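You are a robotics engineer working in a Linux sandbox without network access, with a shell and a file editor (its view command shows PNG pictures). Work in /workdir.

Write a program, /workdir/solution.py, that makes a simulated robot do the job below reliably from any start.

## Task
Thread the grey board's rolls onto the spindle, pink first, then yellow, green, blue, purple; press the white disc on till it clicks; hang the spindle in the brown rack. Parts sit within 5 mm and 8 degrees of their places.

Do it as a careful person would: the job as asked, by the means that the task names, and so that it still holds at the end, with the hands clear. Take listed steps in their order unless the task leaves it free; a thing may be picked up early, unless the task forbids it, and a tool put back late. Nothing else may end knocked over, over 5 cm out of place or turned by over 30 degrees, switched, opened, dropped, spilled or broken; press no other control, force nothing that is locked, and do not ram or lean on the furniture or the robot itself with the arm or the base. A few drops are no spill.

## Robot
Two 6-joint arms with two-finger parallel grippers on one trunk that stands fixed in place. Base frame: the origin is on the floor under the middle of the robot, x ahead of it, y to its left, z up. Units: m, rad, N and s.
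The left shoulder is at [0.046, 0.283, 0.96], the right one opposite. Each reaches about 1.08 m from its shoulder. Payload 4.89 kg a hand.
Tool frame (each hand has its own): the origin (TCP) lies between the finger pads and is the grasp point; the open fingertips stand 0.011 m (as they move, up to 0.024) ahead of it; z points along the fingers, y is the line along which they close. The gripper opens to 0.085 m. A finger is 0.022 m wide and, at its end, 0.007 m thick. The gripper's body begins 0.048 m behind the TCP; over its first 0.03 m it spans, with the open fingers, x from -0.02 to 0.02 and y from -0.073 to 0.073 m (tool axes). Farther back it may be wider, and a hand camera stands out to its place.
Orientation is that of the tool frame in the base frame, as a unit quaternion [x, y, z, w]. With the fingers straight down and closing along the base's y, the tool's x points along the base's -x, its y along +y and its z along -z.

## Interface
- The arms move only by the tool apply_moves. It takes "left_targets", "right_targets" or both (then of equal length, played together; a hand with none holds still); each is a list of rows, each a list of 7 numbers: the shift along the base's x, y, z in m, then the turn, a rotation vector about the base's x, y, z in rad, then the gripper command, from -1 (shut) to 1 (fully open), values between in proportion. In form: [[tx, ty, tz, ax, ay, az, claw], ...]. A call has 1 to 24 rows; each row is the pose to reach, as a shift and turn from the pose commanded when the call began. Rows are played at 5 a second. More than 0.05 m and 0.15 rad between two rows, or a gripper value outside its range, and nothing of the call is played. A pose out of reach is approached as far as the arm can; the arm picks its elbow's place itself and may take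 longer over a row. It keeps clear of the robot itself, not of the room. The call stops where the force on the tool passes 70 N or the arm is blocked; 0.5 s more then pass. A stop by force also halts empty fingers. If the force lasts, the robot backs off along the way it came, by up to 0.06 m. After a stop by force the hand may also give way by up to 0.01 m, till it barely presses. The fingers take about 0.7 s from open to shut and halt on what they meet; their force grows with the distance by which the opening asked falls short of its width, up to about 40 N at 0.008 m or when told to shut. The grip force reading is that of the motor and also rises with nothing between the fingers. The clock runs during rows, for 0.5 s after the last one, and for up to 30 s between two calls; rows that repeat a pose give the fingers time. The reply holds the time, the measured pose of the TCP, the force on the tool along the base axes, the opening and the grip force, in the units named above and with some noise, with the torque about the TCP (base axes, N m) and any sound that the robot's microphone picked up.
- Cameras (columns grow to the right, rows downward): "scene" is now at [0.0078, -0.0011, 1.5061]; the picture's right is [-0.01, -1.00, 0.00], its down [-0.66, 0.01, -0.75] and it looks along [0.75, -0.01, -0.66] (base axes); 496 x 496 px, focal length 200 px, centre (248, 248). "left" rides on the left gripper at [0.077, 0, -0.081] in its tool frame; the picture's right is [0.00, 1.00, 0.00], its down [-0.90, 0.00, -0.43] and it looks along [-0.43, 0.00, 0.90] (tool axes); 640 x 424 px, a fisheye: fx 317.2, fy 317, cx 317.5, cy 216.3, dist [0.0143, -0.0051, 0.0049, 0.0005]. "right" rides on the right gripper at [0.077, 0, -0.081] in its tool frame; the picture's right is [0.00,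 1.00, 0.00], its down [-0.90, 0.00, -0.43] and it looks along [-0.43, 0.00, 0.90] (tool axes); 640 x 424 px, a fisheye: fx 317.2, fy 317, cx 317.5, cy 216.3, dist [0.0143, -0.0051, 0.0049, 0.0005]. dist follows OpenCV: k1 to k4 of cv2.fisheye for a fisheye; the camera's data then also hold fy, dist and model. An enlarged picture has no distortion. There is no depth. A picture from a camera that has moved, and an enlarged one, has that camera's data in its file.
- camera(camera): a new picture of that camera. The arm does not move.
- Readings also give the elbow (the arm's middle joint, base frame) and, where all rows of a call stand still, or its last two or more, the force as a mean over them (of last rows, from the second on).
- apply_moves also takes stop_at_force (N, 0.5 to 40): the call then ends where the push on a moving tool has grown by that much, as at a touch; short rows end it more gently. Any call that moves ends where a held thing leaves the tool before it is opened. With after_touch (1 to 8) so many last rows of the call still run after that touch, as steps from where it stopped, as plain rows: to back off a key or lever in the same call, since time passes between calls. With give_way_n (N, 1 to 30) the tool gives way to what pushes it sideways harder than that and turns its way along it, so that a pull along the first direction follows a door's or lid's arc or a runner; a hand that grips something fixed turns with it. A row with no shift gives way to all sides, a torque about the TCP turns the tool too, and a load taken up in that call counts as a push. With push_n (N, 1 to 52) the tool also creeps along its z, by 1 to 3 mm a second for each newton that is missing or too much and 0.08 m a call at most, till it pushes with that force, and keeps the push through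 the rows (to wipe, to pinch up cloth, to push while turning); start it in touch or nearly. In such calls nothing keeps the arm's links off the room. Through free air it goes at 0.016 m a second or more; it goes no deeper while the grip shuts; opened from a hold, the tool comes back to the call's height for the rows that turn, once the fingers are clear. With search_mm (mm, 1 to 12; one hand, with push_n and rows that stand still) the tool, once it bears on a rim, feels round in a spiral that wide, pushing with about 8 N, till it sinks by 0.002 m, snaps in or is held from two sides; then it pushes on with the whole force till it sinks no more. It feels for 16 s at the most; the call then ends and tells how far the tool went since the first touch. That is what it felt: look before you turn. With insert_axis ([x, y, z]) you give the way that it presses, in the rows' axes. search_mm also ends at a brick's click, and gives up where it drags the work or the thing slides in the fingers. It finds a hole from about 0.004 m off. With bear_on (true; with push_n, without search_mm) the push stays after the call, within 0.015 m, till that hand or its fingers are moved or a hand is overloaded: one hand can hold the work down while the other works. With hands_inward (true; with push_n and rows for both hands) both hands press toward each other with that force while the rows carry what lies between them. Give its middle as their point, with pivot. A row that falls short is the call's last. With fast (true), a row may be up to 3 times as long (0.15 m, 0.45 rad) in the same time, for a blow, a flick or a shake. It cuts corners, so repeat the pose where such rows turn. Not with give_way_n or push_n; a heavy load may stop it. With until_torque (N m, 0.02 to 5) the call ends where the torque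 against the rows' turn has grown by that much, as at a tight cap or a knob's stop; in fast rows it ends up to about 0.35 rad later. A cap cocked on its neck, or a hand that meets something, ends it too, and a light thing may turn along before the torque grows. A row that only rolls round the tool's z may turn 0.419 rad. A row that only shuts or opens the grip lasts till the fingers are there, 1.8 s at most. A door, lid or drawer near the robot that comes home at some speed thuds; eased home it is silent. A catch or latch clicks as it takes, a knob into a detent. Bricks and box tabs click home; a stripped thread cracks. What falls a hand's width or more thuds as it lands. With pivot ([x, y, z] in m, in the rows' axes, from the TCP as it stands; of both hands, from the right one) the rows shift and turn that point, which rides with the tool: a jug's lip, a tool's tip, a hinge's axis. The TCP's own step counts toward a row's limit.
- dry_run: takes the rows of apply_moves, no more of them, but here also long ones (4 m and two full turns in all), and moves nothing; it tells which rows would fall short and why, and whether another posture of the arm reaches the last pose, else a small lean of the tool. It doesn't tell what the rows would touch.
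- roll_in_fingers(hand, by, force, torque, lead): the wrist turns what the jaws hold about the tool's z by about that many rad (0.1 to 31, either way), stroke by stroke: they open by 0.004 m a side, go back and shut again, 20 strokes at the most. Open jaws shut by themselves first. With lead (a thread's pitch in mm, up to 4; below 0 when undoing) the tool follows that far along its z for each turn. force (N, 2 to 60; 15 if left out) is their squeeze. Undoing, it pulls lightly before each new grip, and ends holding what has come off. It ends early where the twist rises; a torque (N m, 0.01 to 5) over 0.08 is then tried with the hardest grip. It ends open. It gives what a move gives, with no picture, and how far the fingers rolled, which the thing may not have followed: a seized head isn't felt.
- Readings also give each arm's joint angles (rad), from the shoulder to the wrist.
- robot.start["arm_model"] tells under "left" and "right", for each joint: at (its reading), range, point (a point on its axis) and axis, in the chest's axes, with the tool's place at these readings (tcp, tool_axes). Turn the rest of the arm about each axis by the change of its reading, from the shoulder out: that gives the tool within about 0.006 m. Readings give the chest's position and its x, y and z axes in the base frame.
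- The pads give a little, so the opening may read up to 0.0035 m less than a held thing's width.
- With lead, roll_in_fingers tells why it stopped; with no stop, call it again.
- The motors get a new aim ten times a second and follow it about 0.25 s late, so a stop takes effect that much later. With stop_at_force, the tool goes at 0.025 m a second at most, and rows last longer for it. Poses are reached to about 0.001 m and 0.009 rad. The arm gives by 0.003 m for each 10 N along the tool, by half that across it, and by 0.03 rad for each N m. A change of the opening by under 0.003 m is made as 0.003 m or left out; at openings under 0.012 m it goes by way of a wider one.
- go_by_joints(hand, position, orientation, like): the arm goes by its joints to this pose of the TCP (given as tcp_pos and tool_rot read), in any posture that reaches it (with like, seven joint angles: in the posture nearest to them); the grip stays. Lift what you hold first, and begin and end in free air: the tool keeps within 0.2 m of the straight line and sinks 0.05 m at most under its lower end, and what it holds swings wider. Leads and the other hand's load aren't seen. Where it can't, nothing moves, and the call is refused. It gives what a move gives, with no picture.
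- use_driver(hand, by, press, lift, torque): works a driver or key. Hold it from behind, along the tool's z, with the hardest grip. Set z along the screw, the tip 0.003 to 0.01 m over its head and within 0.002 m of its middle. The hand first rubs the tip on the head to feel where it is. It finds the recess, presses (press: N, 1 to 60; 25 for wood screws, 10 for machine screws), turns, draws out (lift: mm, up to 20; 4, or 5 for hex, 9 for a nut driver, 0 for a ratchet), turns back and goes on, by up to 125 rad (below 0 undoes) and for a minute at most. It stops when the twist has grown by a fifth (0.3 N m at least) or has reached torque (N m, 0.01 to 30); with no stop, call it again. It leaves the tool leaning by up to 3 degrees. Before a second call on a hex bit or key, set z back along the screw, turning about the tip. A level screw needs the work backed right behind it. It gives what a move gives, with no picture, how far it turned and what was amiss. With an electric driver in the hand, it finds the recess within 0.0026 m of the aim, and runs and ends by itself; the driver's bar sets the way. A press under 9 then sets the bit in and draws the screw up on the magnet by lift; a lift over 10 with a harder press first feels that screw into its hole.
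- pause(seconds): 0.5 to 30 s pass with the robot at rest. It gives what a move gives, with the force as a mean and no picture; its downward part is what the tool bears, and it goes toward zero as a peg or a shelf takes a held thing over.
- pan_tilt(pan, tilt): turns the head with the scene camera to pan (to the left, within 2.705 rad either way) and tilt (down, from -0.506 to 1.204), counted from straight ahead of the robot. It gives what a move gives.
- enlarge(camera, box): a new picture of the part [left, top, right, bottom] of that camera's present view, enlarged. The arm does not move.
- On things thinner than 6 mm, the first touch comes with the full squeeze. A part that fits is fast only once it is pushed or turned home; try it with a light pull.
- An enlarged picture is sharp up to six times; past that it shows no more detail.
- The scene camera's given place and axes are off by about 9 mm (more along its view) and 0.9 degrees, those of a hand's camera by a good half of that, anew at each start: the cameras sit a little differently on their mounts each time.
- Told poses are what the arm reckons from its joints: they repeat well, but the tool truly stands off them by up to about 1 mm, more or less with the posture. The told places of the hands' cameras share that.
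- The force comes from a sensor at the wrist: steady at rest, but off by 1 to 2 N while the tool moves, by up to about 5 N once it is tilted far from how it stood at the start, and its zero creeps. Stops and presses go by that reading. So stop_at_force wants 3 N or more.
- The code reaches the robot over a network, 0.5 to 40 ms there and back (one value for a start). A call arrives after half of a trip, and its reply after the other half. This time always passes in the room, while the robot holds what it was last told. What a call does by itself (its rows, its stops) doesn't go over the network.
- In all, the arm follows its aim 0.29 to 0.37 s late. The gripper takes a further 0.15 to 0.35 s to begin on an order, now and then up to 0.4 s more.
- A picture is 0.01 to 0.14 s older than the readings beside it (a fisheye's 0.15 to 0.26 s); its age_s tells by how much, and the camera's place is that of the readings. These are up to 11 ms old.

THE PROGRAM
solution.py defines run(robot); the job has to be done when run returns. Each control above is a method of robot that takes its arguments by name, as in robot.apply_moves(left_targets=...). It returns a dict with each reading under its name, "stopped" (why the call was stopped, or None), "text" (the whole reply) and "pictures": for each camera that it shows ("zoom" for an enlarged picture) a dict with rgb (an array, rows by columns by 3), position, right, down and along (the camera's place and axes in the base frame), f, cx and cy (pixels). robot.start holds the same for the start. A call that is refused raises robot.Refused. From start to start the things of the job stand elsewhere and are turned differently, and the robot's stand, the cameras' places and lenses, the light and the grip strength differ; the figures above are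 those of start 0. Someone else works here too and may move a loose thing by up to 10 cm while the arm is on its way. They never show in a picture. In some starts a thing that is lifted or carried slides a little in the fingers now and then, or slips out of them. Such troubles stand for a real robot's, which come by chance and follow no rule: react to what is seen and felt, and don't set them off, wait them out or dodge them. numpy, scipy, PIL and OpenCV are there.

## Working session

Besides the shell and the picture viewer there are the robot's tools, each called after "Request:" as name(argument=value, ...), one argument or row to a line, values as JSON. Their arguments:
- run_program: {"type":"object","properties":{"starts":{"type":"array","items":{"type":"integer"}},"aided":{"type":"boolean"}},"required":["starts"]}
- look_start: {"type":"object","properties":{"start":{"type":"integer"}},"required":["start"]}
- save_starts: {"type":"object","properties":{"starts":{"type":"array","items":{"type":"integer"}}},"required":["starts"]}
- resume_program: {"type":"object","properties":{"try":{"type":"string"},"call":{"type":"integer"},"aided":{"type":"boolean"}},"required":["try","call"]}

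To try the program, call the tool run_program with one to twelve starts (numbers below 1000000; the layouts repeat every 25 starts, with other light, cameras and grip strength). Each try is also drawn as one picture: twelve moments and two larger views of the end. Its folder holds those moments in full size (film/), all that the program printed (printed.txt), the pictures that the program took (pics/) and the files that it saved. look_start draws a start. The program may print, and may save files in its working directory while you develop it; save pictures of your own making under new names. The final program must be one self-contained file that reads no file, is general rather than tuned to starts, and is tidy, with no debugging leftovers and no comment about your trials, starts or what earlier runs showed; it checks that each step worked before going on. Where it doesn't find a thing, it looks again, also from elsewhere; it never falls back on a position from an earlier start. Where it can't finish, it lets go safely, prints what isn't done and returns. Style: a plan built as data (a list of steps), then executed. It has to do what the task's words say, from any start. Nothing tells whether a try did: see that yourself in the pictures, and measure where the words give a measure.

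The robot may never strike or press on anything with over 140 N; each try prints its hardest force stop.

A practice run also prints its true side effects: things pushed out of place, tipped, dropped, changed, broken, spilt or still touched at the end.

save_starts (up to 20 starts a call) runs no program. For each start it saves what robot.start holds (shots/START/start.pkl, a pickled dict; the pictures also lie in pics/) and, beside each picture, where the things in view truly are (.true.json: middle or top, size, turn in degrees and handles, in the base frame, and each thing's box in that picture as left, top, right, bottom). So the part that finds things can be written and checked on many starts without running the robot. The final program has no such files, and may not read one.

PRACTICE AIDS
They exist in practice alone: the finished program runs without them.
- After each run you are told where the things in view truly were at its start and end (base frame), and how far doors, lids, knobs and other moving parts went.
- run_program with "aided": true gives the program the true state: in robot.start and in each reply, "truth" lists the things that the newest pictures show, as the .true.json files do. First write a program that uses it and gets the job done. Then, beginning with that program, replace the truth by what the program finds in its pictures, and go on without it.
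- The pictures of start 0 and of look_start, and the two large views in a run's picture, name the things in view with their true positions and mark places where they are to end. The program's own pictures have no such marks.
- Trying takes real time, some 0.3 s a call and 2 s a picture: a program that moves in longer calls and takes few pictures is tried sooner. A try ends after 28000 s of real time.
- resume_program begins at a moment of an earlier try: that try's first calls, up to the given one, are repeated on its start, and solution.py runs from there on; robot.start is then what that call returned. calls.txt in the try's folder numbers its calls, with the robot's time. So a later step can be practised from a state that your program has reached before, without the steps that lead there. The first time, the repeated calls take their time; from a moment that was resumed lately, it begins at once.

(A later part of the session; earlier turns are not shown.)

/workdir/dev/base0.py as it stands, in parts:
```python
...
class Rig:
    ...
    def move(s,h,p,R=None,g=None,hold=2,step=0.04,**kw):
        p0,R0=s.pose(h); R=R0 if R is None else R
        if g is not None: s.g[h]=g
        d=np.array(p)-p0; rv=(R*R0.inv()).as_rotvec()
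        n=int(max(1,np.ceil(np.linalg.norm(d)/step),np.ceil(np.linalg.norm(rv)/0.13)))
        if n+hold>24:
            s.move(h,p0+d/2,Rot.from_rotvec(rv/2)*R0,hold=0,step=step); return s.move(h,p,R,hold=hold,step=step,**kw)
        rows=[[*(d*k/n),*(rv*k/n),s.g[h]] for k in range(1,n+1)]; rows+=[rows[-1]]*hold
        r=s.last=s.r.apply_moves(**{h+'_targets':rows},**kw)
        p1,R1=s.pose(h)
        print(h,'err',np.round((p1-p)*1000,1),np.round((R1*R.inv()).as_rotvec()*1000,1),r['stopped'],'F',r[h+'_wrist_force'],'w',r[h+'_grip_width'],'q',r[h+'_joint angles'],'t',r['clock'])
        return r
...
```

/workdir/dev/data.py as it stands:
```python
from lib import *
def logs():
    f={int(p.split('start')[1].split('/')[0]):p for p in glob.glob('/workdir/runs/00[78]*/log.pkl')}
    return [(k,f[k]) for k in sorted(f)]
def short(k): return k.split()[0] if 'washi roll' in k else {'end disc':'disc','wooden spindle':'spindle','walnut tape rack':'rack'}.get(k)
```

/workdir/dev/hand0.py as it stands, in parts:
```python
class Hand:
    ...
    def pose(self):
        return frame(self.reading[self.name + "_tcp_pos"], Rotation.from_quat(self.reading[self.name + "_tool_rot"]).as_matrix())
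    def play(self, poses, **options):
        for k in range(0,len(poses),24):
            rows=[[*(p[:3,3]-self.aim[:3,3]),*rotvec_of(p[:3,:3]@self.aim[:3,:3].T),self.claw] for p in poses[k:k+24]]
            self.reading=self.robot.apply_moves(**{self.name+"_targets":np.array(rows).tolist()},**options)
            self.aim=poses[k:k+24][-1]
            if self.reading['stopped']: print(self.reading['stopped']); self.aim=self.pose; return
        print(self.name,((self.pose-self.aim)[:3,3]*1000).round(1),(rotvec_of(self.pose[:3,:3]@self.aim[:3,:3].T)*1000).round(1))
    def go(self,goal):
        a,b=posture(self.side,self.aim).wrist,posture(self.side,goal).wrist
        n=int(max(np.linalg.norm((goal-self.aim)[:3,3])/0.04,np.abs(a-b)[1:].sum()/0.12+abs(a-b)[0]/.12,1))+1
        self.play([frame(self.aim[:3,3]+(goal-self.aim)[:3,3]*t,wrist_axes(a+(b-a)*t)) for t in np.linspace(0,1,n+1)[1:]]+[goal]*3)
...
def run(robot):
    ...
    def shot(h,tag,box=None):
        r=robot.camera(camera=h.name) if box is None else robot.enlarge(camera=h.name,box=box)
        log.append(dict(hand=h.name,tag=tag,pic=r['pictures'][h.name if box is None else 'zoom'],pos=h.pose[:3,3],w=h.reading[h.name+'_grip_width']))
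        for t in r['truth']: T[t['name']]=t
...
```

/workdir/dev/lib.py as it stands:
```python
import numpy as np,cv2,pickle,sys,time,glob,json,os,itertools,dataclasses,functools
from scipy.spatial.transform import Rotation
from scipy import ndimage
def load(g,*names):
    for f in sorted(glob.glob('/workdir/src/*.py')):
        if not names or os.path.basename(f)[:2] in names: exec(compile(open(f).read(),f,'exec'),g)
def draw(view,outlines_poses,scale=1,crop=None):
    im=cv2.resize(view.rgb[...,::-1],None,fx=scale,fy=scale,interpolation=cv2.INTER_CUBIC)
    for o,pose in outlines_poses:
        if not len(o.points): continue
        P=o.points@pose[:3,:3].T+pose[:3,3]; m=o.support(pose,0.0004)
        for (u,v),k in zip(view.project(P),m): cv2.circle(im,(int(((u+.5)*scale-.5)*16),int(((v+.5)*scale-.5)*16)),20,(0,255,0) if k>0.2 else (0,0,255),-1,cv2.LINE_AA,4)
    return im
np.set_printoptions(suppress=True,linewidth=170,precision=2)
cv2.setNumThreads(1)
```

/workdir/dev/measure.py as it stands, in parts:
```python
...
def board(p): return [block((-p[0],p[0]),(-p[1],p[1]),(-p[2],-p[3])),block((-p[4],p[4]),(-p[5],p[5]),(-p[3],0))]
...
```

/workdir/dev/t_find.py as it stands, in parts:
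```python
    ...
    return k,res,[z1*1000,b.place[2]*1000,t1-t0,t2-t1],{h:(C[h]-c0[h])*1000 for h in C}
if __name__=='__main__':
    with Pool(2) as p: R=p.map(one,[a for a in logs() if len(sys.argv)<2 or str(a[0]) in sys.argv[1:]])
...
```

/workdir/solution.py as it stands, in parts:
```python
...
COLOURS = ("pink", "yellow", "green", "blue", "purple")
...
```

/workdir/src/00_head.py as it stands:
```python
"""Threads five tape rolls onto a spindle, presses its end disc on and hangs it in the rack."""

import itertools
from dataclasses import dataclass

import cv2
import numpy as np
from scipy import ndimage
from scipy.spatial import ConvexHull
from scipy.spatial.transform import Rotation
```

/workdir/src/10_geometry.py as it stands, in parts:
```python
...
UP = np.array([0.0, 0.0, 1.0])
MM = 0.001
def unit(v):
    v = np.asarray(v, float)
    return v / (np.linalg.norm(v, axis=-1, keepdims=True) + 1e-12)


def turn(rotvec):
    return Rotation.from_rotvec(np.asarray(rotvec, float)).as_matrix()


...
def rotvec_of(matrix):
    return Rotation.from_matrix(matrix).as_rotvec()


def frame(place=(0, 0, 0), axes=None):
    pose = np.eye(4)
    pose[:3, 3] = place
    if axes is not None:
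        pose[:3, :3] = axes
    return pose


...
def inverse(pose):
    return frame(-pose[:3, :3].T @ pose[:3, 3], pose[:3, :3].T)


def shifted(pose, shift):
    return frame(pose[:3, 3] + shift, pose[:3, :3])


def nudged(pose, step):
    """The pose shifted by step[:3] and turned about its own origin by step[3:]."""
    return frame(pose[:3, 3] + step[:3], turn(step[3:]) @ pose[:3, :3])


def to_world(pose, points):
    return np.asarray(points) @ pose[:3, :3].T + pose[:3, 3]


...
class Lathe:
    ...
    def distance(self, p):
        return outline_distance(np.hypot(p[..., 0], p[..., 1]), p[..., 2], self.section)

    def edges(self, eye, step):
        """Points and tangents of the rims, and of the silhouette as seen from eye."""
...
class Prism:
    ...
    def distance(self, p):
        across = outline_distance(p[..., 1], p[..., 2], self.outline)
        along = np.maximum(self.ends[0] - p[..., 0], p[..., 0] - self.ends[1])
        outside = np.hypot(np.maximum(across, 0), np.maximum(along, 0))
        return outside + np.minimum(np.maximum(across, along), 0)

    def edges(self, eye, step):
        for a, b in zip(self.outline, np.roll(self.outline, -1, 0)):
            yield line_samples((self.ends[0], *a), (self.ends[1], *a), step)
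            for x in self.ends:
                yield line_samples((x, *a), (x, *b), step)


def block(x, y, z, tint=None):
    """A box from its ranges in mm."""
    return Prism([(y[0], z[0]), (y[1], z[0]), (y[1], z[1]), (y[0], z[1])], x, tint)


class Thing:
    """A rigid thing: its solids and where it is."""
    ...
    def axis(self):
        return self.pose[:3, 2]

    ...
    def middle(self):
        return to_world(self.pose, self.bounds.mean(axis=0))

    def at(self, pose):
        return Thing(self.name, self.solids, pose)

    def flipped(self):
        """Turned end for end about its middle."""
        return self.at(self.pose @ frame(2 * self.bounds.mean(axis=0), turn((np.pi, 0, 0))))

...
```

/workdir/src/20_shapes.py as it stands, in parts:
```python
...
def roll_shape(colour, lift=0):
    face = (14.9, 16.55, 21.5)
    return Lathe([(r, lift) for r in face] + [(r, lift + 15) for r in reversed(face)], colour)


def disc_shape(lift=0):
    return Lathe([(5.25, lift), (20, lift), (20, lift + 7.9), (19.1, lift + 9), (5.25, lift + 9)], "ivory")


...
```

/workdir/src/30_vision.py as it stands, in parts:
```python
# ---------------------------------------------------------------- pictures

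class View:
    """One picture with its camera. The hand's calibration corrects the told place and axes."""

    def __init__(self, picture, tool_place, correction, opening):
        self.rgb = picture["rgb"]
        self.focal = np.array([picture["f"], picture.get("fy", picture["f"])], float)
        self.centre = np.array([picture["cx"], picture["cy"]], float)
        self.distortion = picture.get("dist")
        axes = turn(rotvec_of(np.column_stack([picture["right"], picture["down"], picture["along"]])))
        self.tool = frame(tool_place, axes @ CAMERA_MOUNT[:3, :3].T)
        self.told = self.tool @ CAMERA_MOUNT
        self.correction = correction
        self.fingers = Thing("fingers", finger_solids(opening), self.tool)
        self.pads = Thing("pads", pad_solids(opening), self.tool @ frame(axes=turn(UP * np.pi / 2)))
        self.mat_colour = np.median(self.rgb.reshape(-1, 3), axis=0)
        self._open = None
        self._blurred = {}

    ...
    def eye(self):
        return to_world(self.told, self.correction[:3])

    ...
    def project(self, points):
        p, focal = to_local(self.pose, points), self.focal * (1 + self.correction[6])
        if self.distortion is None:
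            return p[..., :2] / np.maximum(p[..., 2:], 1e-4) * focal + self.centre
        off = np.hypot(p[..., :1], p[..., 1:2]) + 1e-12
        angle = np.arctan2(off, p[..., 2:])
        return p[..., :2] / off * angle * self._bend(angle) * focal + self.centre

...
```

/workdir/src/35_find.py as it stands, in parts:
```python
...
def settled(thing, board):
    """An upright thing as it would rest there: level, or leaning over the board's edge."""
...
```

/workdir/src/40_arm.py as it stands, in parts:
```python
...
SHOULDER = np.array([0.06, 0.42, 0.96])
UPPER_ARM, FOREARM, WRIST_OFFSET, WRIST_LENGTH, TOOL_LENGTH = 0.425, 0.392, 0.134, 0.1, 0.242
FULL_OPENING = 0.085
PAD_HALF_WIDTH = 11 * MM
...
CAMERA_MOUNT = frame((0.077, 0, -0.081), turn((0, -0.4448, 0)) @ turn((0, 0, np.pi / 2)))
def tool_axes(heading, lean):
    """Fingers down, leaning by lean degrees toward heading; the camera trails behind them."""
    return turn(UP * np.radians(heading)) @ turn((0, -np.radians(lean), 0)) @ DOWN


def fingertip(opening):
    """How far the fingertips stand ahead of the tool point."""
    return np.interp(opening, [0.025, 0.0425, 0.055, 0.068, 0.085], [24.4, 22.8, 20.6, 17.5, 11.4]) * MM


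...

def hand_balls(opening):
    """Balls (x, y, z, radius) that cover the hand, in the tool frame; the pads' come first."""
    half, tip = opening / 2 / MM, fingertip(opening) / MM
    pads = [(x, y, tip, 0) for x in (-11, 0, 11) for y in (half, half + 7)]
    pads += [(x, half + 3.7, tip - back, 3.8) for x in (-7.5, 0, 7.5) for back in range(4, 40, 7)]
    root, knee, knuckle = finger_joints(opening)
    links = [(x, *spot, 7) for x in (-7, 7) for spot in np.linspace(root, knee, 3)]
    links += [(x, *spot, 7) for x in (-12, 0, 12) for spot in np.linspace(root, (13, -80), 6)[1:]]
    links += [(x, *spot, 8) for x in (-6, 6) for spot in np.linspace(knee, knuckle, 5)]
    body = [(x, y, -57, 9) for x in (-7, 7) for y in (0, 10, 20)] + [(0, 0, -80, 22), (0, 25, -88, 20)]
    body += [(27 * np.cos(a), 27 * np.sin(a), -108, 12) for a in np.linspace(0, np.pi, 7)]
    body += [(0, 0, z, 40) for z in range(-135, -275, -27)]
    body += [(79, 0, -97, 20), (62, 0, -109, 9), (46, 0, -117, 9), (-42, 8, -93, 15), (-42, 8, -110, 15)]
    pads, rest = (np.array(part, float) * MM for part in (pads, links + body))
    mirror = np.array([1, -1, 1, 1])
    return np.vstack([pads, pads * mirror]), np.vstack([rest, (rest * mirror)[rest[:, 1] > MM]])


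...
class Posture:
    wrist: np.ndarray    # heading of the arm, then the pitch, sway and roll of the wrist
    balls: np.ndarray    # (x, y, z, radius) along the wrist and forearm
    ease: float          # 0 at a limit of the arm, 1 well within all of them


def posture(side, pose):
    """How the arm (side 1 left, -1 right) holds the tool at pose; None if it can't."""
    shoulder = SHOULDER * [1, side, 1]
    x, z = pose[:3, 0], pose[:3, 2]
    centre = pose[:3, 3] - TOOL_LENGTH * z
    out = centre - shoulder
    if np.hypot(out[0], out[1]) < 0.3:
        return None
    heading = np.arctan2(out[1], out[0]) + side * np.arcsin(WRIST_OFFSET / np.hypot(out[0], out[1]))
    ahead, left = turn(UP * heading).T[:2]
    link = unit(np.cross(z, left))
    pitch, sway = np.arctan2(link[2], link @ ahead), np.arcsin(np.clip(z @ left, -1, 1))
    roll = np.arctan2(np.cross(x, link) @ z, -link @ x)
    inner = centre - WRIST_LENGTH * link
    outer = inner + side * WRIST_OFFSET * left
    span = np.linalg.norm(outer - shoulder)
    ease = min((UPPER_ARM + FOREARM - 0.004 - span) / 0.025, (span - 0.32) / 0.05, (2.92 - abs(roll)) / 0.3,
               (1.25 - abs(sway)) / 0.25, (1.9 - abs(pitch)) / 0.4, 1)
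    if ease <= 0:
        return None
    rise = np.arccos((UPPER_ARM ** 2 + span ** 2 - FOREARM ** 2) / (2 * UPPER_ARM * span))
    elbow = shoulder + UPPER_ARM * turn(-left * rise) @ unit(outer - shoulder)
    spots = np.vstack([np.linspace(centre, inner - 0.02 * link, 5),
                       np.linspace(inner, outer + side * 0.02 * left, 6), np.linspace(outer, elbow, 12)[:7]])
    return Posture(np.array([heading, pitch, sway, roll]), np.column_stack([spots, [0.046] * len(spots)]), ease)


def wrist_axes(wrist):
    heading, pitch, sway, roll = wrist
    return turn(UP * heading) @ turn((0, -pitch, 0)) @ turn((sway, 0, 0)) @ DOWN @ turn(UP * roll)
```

```bash
cd /workdir && python3 - <<'E'
p='src/40_arm.py'; s=open(p).read()
a=s.index("def posture"); b=s.index("def wrist_axes")
s=s[:a]+'''def posture(side, pose):
    """How the arm (side 1 left, -1 right) holds the tool at pose."""
    shoulder = SHOULDER * [1, side, 1]
    x, z = pose[:3, 0], pose[:3, 2]
    centre = pose[:3, 3] - TOOL_LENGTH * z
    out = centre - shoulder
    heading = np.arctan2(out[1], out[0]) + side * np.arcsin(WRIST_OFFSET / max(np.hypot(out[0], out[1]), 0.2))
    ahead, left = turn(UP * heading).T[:2]
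    link = unit(np.cross(z, left))
    pitch, sway = np.arctan2(link[2], link @ ahead), np.arcsin(np.clip(z @ left, -1, 1))
    roll = np.arctan2(np.cross(x, link) @ z, -link @ x)
    inner = centre - WRIST_LENGTH * link
    outer = inner + side * WRIST_OFFSET * left
    span = np.linalg.norm(outer - shoulder)
    ease = min((UPPER_ARM + FOREARM - 0.004 - span) / 0.025, (span - 0.32) / 0.05, (2.92 - abs(roll)) / 0.25,
               (1.25 - abs(sway)) / 0.25, (1.9 - abs(pitch)) / 0.4, (out[0] - 0.2) / 0.05, 1)
    rise = np.arccos(min((UPPER_ARM ** 2 + span ** 2 - FOREARM ** 2) / (2 * UPPER_ARM * span), 1))
    elbow = shoulder + UPPER_ARM * turn(-left * rise) @ unit(outer - shoulder)
    spots = np.vstack([np.linspace(centre, inner - 0.02 * link, 5),
                       np.linspace(inner, outer + side * 0.02 * left, 6), np.linspace(outer, elbow, 12)[:7]])
    return Posture(np.array([heading, pitch, sway, roll]), np.column_stack([spots, [0.046] * len(spots)]), ease)


'''+s[b:]
s=s.replace("# 0 at a limit of the arm, 1 well within all of them","# 1 well within the arm's limits, 0 at one, below 0 past it")
s=s.replace("def hand_balls(opening):","@functools.cache\ndef hand_balls(opening):")
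s=s.rstrip()+'''


def swing(side, start, goal):
    """Poses along a straight move, easing in and out, in which the wrist's joints turn evenly."""
    first, last = posture(side, start).wrist, posture(side, goal).wrist
    shift = goal[:3, 3] - start[:3, 3]
    count = int(max(np.linalg.norm(shift) / 0.028, np.abs(last - first).sum() / 0.095)) + 2
    parts = [t * t * (3 - 2 * t) for t in np.arange(1, count + 1) / count]
    return [frame(start[:3, 3] + t * shift, wrist_axes(first + t * (last - first))) for t in parts]


'''
open(p,'w').write(s)
p='src/00_head.py'; s=open(p).read()
s=s.replace("import itertools","import functools\nimport itertools"); open(p,'w').write(s)

p='src/30_vision.py'; s=open(p).read()
s=s.replace("def __init__(self, picture, tool_place, correction, opening):","def __init__(self, picture, tool_place, correction, opening, mat_colour=None):")
s=s.replace("        self.mat_colour = np.median(self.rgb.reshape(-1, 3), axis=0)\n","        self.mat_colour = np.full(3, 100.0) if mat_colour is None else mat_colour\n")
open(p,'w').write(s)
E
cat > src/50_hand.py <<'E'
# ---------------------------------------------------------------- working one hand

class Trouble(Exception):
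    """Something did not go as meant; the step may be tried again after a new look round."""


class Hand:
    """One arm with its gripper and its camera."""

    def __init__(self, robot, name):
        self.robot, self.name = robot, name
        self.side = 1 if name == "left" else -1
        self.reading = robot.start
        self.aim = self.pose             # the pose last commanded
        self.asked = FULL_OPENING        # the opening last commanded
        self.load = None                 # the thing held, in the tool frame
        self.correction = np.zeros(7)    # the camera's shift, turn and change of focal length
        self.mat_colour = None
        self.lens = self._view(robot.start["pictures"][name])

    @property
    def pose(self):
        turned = Rotation.from_quat(self.reading[self.name + "_tool_rot"])
        return frame(self.reading[self.name + "_tcp_pos"], turned.as_matrix())

    @property
    def opening(self):
        return self.reading[self.name + "_grip_width"]

    @property
    def force(self):
        return np.array(self.reading[self.name + "_wrist_force"])

    def play(self, poses, **options):
        """Moves through the poses; returns whether it got to their end."""
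        for first in range(0, len(poses), 24):
            batch = poses[first:first + 24]
            claw = 2 * self.asked / FULL_OPENING - 1
            rows = [[*(pose - self.aim)[:3, 3], *rotvec_of(pose[:3, :3] @ self.aim[:3, :3].T), claw] for pose in batch]
            self.reading = self.robot.apply_moves(**{self.name + "_targets": np.array(rows).tolist()}, **options)
            stopped = self.reading["stopped"]
            self.aim = self.pose if stopped else batch[-1]
            if self.load and self.opening < self.asked + 2 * MM:
                name, self.load = self.load.name, None
                raise Trouble(f"the {name} slipped out of the fingers")
            if stopped:
                return False
        return True

    def follow(self, poses):
        if not self.play(poses + poses[-1:] * 2):
            raise Trouble(f"the {self.name} arm was stopped: {self.reading['stopped']}")

    def move(self, goal):
        self.follow(swing(self.side, self.aim, goal))

    def feel(self, goal, force):
        """Goes straight to the goal, or until it is pushed back that hard; returns how far short it is."""
        shift, spin = (goal - self.aim)[:3, 3], rotvec_of(goal[:3, :3] @ self.aim[:3, :3].T)
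        count = int(np.clip(np.linalg.norm(shift) / (4 * MM), 2, 22))
        poses = [nudged(self.aim, np.append(shift, spin) * (i + 1) / count) for i in range(count)]
        self.play(poses + poses[-1:], stop_at_force=force)
        return float((goal - self.pose)[:3, 3] @ unit(shift))

    def grip(self, opening):
        self.asked = float(np.clip(opening, 0, FULL_OPENING))
        self.play([self.aim] * 3)

    def _view(self, picture):
        return View(picture, self.pose[:3, 3], self.correction, self.opening, self.mat_colour)

    def look(self):
        return self._view(self.robot.camera(camera=self.name)["pictures"][self.name])

    def look_at(self, things, margin=10 * MM):
        """An enlarged picture of the part of the view that holds the things."""
        points = np.vstack([thing.edges(self.pose[:3, 3], 10 * MM)[0] for thing in things])
        points = (points[:, None] + margin * np.vstack([np.eye(3), -np.eye(3)])).reshape(-1, 3)
        pixels = self.lens.project(to_world(self.lens.tool @ inverse(self.pose), points))
        size = np.array(self.lens.rgb.shape[1::-1])
        low, high = np.clip(pixels.min(axis=0), 0, size), np.clip(pixels.max(axis=0), 0, size)
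        half = np.clip((high - low).max() / 2, 55, size.min() / 2 - 1)
        centre = np.clip((low + high) / 2, half, size - half)
        box = [int(edge) for edge in (*(centre - half), *(centre + half))]
        return self._view(self.robot.enlarge(camera=self.name, box=box)["pictures"]["zoom"])


E
cat > src/60_plan.py <<'E'
# ---------------------------------------------------------------- choosing ways and grips

SPINS = [frame(axes=turn(UP * angle)) for angle in np.radians(np.arange(0, 360, 15))]
DESK = [block((-2000, 2000), (-2000, 2000), (-100, -8.7)), block((-117.5, 117.5), (-290, 290), (-50, 0))]
CLUTTER = [block((190, 900), (-900, 900), (-50, 32))]


class Space:
    """The known things as obstacles."""

    def __init__(self, board, things):
        self.board = board
        self.things = [Thing("ground", DESK, board.pose), *things]
        self.clutter = Thing("clutter", CLUTTER, board.pose)

    def room(self, side, pose, opening, load=None, beside=(), caution=1):
        """From 1 for plenty of room at a pose down to 0 or less where the arm touches or can't reach.

        The things named in beside are those that the hand is meant to work close to.
        """
        stance = posture(side, pose)
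        if stance.ease <= 0:
            return stance.ease
        pads, rest = hand_balls(round(opening, 3))
        carried = np.zeros((0, 3)) if load is None else load.edges(np.zeros(3), 8 * MM)[0]
        centres = np.vstack([to_world(pose, np.vstack([carried, pads[:, :3], rest[:, :3]])), stance.balls[:, :3]])
        radii = np.concatenate([np.zeros(len(carried)), pads[:, 3], rest[:, 3], stance.balls[:, 3]])
        counts = [len(carried), len(pads), len(rest), len(stance.balls)]
        wanted, close = (np.repeat(gaps, counts) * MM for gaps in ([5, 5, 8, 20], [np.nan, 0.7, 4, 15]))
        bulky = radii > 10 * MM
        room = min(stance.ease, np.min(self.clutter.distance(centres[bulky]) - radii[bulky]) / (10 * MM))
        for thing in self.things:
            gaps = thing.distance(centres, within=0.11) - radii
            room = min(room, np.nanmin(gaps / (close if thing.name in beside else caution * wanted)))
        return room

    def least_room(self, side, poses, floor, *more, **options):
        """The least room along the poses; gives up once it is under floor."""
        least = 1
        for pose in poses:
            least = min(least, self.room(side, pose, *more, **options))
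            if least <= floor:
                break
        return least

    def route(self, hand, goal):
        """Legs of poses that take a hand to the goal over everything, with a load as low as it safely goes."""
        side, start, opening = hand.side, hand.aim, max(hand.opening, hand.asked)
        options = dict(load=hand.load, caution=3)
        enough = 0.9 * min(self.room(side, pose, opening, **options) for pose in (start, goal))
        short = np.linalg.norm((goal - start)[:3, 3]) < 0.07
        heights = (0, 0.07, 0.11, 0.15, 0.19, 0.24, 0.3) if short or hand.load else (0.18, 0.24, 0.3)
        best, chosen = min(0, enough - 0.1), None
        for height in heights:
            stops = [start, *(raised(side, pose, self.board.place[2] + height) for pose in (start, goal)), goal]
            legs = [swing(side, a, b) for a, b in zip(stops, stops[1:]) if a is not b]
            room = self.least_room(side, itertools.chain(*legs), best, opening, **options)
            if room > best:
                best, chosen = room, legs
            if best >= max(enough, 0):
                break
        if chosen is None:
            raise Trouble(f"no clear way for the {hand.name} hand")
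        return chosen


def raised(side, pose, height):
    """The pose lifted to a height, and drawn in toward the shoulder where the reach asks for it."""
    if pose[2, 3] >= height:
        return pose
    lifted = shifted(pose, (height - pose[2, 3]) * UP)
    inward = unit((SHOULDER * [1, side, 1] - pose[:3, 3]) * (1 - UP))
    choices = [shifted(lifted, 0.015 * i * inward) for i in range(10)]
    return max(choices, key=lambda choice: min(posture(side, choice).ease, 0.6))


def viewpoint(space, hand, target, heading, lean, distance):
    """A free pose of the hand whose camera faces the target from as near that side as it can."""
    wanted = tool_axes(heading, lean) @ CAMERA_MOUNT[:3, :3]
    choices = [tool_axes(heading + aside, lean + more) for aside in range(-120, 121, 20) for more in range(-10, 41, 10)]
    for axes in sorted(choices, key=lambda axes: -np.sum((axes @ CAMERA_MOUNT[:3, :3] * wanted) @ [0.2, 0.2, 1])):
        pose = frame(target - axes @ to_world(CAMERA_MOUNT, distance * UP), axes)
        if space.room(hand.side, pose, hand.opening, hand.load, caution=4) > 0.6:
            return pose
    return None


@dataclass
class Grip:
    pose: np.ndarray     # of the tool, in the thing's frame
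    width: float
    gap: float           # between each open finger and the thing
    standoff: float      # how far back along the fingers the last look is taken
    cost: float


def ring_grips(radius, leans):
    """Grips across a ring, the fingers' lowest corner just above its lower face."""
    for (lean, cost), (height, gap, more) in itertools.product(leans, ((1.5, 7, 0), (1.5, 4, 0.25), (4, 5, 0.4))):
        axes, way = tool_axes(0, lean), np.copysign(1, lean)
        corner = np.array([-way * max(11 - 0.15 * abs(lean), 3), 0, height]) * MM
        place = corner - axes @ (way * PAD_HALF_WIDTH, 0, fingertip(2 * radius))
        yield Grip(frame(place, axes), 2 * radius, gap * MM, 0.05, cost + more)


def shaft_grips(radius, leans, heights):
    """Grips across the spindle at some heights, the fingertips reaching past its axis."""
    for (lean, cost), (i, height), (depth, gap, more) in itertools.product(
            leans, enumerate(heights), ((11, 11, 0), (7, 6, 0.25))):
        axes = tool_axes(0, lean)
        place = height * MM * UP - axes[:, 2] * (fingertip(2 * radius) - depth * MM)
        yield Grip(frame(place, axes), 2 * radius, gap * MM, 0.085, cost + more + 0.06 * i)


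ROLL_GRIPS = list(ring_grips(ROLL_RADIUS, [(-25, 0), (-35, 0.1), (25, 0.3), (-45, 0.3), (-60, 0.5)]))
DISC_GRIPS = list(ring_grips(DISC_RADIUS, [(-15, 0), (-25, 0.1), (0, 0.15), (20, 0.3), (-40, 0.4), (-60, 0.6)]))
BARE_GRIPS = list(shaft_grips(BARREL_RADIUS, [(-25, 0), (25, 0.1), (-65, 0.2), (45, 0.2), (-80, 0.3), (-45, 0.35),
                                              (60, 0.35)], (62, 76, 48)))
SHIFTING_GRIPS = list(shaft_grips(BARREL_RADIUS, [(lean * way, abs(lean - 90) / 300) for way in (-1, 1)
                                                  for lean in range(30, 151, 15)], (52, 40)))
LOADED_GRIPS = list(shaft_grips(ROLL_RADIUS, [(60, 0), (52, 0.05), (68, 0.1), (45, 0.2), (-65, 0.4), (-75, 0.4),
                                              (80, 0.3), (-55, 0.5), (-90, 0.5)], (61, 69, 53)))


@dataclass
class Seat:
    """Where a thing is to go."""
    host: Thing          # what takes it; the way in runs down this thing's axis
    poses: list          # of the thing in the host's frame, best first; its spin is free
    entry: float         # the length of the way in


def grasp_room(space, side, thing, grip, pose, floor=0):
    """The room for coming in along the fingers to a grasp at pose and shutting them."""
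    opening = grip.width + 2 * grip.gap
    backs = (fingertip(opening) - fingertip(grip.width), -grip.standoff, -0.015, -0.035)
    poses = [pose @ frame(back * UP) for back in backs] + [shifted(pose, 0.025 * UP)]
    return space.least_room(side, poses, floor, opening, beside=("ground", thing.name))


def best_grasp(space, side, thing, grip, floor):
    """The room and the tool's pose in the thing's frame, for the best spin of a grip."""
    best, chosen = floor, None
    choices = [spin @ grip.pose for spin in SPINS]
    if len(thing.solids) == 1 and thing.name != "spindle" and thing.axis[2] < 0.6:
        choices += [thing.at(np.eye(4)).flipped().pose @ choice for choice in choices]
    for choice in sorted(choices, key=lambda choice: awkwardness(side, thing.pose @ choice)):
        room = grasp_room(space, side, thing, grip, thing.pose @ choice, best)
        if room > best:
            best, chosen = room, choice
        if best > 0.95:
            break
    return best, chosen


def best_seating(space, side, load, width, seat, floor):
    """The room and the thing's pose in the host's frame, for the best way of seating a load."""
    best, chosen = floor, None
    for rank, pose in enumerate(seat.poses):
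        tools = [(seat.host.pose @ pose @ spin @ inverse(load.pose), pose @ spin) for spin in SPINS]
        for tool, choice in sorted(tools, key=lambda pair: awkwardness(side, pair[0])):
            poses = [shifted(tool, part * seat.entry * seat.host.axis) for part in (0, 1, 0.5)]
            room = space.least_room(side, poses, best, width + 2 * RELEASE_GAP, load, beside=("ground", seat.host.name))
            if room * 0.97 ** rank > best:
                best, chosen = room * 0.97 ** rank, choice
            if best > 0.9:
                return best, chosen
    return best, chosen


def awkwardness(side, pose):
    stance = posture(side, pose)
    return abs(stance.wrist[2]) + 0.1 * abs(stance.wrist[3]) + 0.5 * abs(stance.wrist[1] - 0.4) - 2 * stance.ease


def choose_grasp(space, hands, thing, grips, seat):
    """The hand, grip and tool pose (in the thing's frame) that suit both the pick and the seat; or None."""
    best, chosen = -np.inf, None
    rest = Space(space.board, [other for other in space.things[1:] if other.name != thing.name])
    hands = sorted(hands, key=lambda hand: -hand.side * (thing.middle[1] + seat.host.place[1]))
    for grip, hand in itertools.product(sorted(grips, key=lambda grip: grip.cost), hands):
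        floor = max(best + grip.cost + 0.04, 0.1)
        if floor >= 1:
            break
        room, pose = best_grasp(space, hand.side, thing, grip, floor)
        if pose is None:
            continue
        more, seating = best_seating(rest, hand.side, thing.at(inverse(pose)), grip.width, seat, floor)
        if seating is not None:
            best, chosen = min(room, more) - grip.cost, (hand, grip, pose)
    return chosen


RELEASE_GAP = 4 * MM


E
cat > dev/t_plan.py <<'E'
from data import *; load(globals(),'00','10','20','30','35','40','50','60')
from multiprocessing import Pool
class H:
    def __init__(s,n): s.name=n; s.side=1 if n=='left' else -1
HS=[H('left'),H('right')]
def desc(sp,thing,r,seat):
    if r is None: return 'NONE'
    h,g,p=r; lean=np.degrees(np.arctan2(-g.pose[2,0],-g.pose[2,2]))
    rest=Space(sp.board,[o for o in sp.things[1:] if o.name!=thing.name])
    return f"{h.name[0]}{lean:.0f}/{g.cost:.2f}/{grasp_room(sp,h.side,thing,g,thing.pose@p):.1f}/{best_seating(rest,h.side,thing.at(inverse(p)),g.width,seat,0)[0]:.1f}"
def one(a):
    k,f=a; L,T=pickle.load(open(f,'rb')); C,th=pickle.load(open(f[:-7]+'gt.pkl','rb')); W={n:Thing(n,SHAPES[n],p) for n,p in th}; b=W.pop('board'); t0=time.time()
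    for n,t in T.items():
        n=short(n)
        if n and (n!='spindle' or t['tilt']<5): W[n]=settled(Thing(n,SHAPES[n],frame(np.array(t['centre'])-[0,0,SHAPES[n][-1].bounds[1,2]/2],turn(UP*np.radians(t['yaw'])))),b)
    W['socket']=settled(W['socket'],b); out=[]
    seat=Seat(W['socket'],[frame((0,0,2.2*MM))],.02); sp=Space(b,W.values())
    out.append(desc(sp,W['spindle'],choose_grasp(sp,HS,W['spindle'],BARE_GRIPS,seat),seat))
    S=W['spindle']=W['spindle'].at(W['socket'].pose@seat.poses[0])
    for i,c in enumerate(COLOURS):
        z=16+15*i; seat=Seat(W['spindle'],[frame((0,0,z*MM))],(122-z)*MM); sp=Space(b,W.values())
        out.append(desc(sp,W[c],choose_grasp(sp,HS,W[c],ROLL_GRIPS,seat),seat)); del W[c]
        W['spindle']=Thing('spindle',W['spindle'].solids+[roll_shape(c,z)],S.pose)
    seat=Seat(W['spindle'],[frame((0,0,94*MM))],28*MM); sp=Space(b,W.values())
    out.append(desc(sp,W['disc'],choose_grasp(sp,HS,W['disc'],DISC_GRIPS,seat),seat)); del W['disc']
    W['spindle']=Thing('spindle',W['spindle'].solids+[disc_shape(94)],S.pose)
    seat=Seat(W['rack'],[frame((-w*.0574,0,.046),turn((0,w*np.pi/2,0))) for w in(1,-1)],.046); sp=Space(b,W.values())
    out.append(desc(sp,W['spindle'],choose_grasp(sp,HS,W['spindle'],LOADED_GRIPS,seat),seat))
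    return f"{k} "+' '.join(o.replace('/0.00/1.0/1.0','') for o in out)+f" {time.time()-t0:.0f}s"
if __name__=='__main__':
    with Pool(2) as p: print('\n'.join(p.map(one,[a for a in logs() if len(sys.argv)<2 or str(a[0]) in sys.argv[1:]])))
E
cd dev; export OMP_NUM_THREADS=1 OPENBLAS_NUM_THREADS=1; time python3 t_plan.py
```

```text
0 NONE l-25/0.00/1.0/0.8 r-35/0.10/1.0/1.0 l-25 r-25 r-25 r-40/0.40/1.0/1.0 r60 1s
1 l-25 r-25/0.00/1.0/0.8 r-25 l-25 l-25 l-25 l-15 r60 0s
3 l-65/0.20/1.0/1.0 r-25/0.00/1.0/0.8 r-25 r-25 r-35/0.10/1.0/1.0 l-25 l-15 r60 1s
4 l-25 r-25/0.00/1.0/0.8 r-25 l-25 r-25 l-25 r-25/0.10/1.0/1.0 r60 0s
5 r-25 l-25/0.00/1.0/0.8 r-25 r-25 r-25 r-25/0.00/0.8/1.0 r-15 l60 1s
6 r-25 l-25/0.00/1.0/0.8 r-25 r-25 r-25 l-25 r-15 r60 0s
7 r-25 l-25/0.00/1.0/0.8 r-25 r-35/0.10/0.9/1.0 r-25 r-25 r-15 r60 0s
8 l-25 l-25/0.00/1.0/0.8 r-25 l-25 r-25 r-25 r-40/0.40/1.0/1.0 r60 1s
9 l-25 l-25/0.00/1.0/0.8 r-25 l-25 r-25 r-25 l-15 l60 0s
10 r-25 r-25/0.00/1.0/0.8 r-25 r-25 r-25 r-25 r-15 r60 1s
11 l-25 l-25/0.00/1.0/0.8 r-25 l-25 r-25 l-25 l-15 l60 1s
12 r-25 l-25/0.00/1.0/0.8 r-25 r-25 r-25 l-25 l-15 r60 1s
13 r-25 l-25/0.00/1.0/0.8 l-25 l-25 r-25 l-25 l-15 r60 0s
14 NONE r-25/0.00/1.0/0.8 r-25 r-25 r-25 r-25 r-15 r60 1s
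15 l-25 l-25/0.00/1.0/0.8 r-25 l-25 r-25 l-25 l-15 r60 0s
16 NONE r-25/0.00/1.0/0.8 r-25 l-25 r-25 r-25 r-15 r60 1s
17 l-25 l-25/0.00/1.0/0.8 r-25 r-25/0.00/0.9/1.0 r-25 l-25 l-15 r60 0s
18 l-25 l-25/0.00/1.0/0.8 r-25 r-25 r-25 r-25 l-15 l60 1s
19 r-25 r-25/0.00/1.0/0.8 r-25 l-25 r-25 l-25 r-15 r60 0s
20 NONE r-25/0.00/1.0/0.8 r-25 l-25 r-25 l-25 r-15 r60 1s
21 r-25 l-25/0.00/1.0/0.8 r-25 r-25 r-25 l-25 r-15 l60 0s
22 l-25 l-25/0.00/1.0/0.8 r-25 l-25 r-25 r-25/0.00/0.7/1.0 r-15 r60 1s
23 l-25 r-25/0.00/1.0/0.8 l-35/0.10/0.8/1.0 l-25 r-25 l-25 r-15 r60 0s
24 l-25 l-25/0.00/1.0/0.8 r-25 r-25/0.00/0.9/1.0 r-25 l-25 r-15 r60 0s
real	0m7.940s
user	0m14.519s
sys	0m0.122s
```

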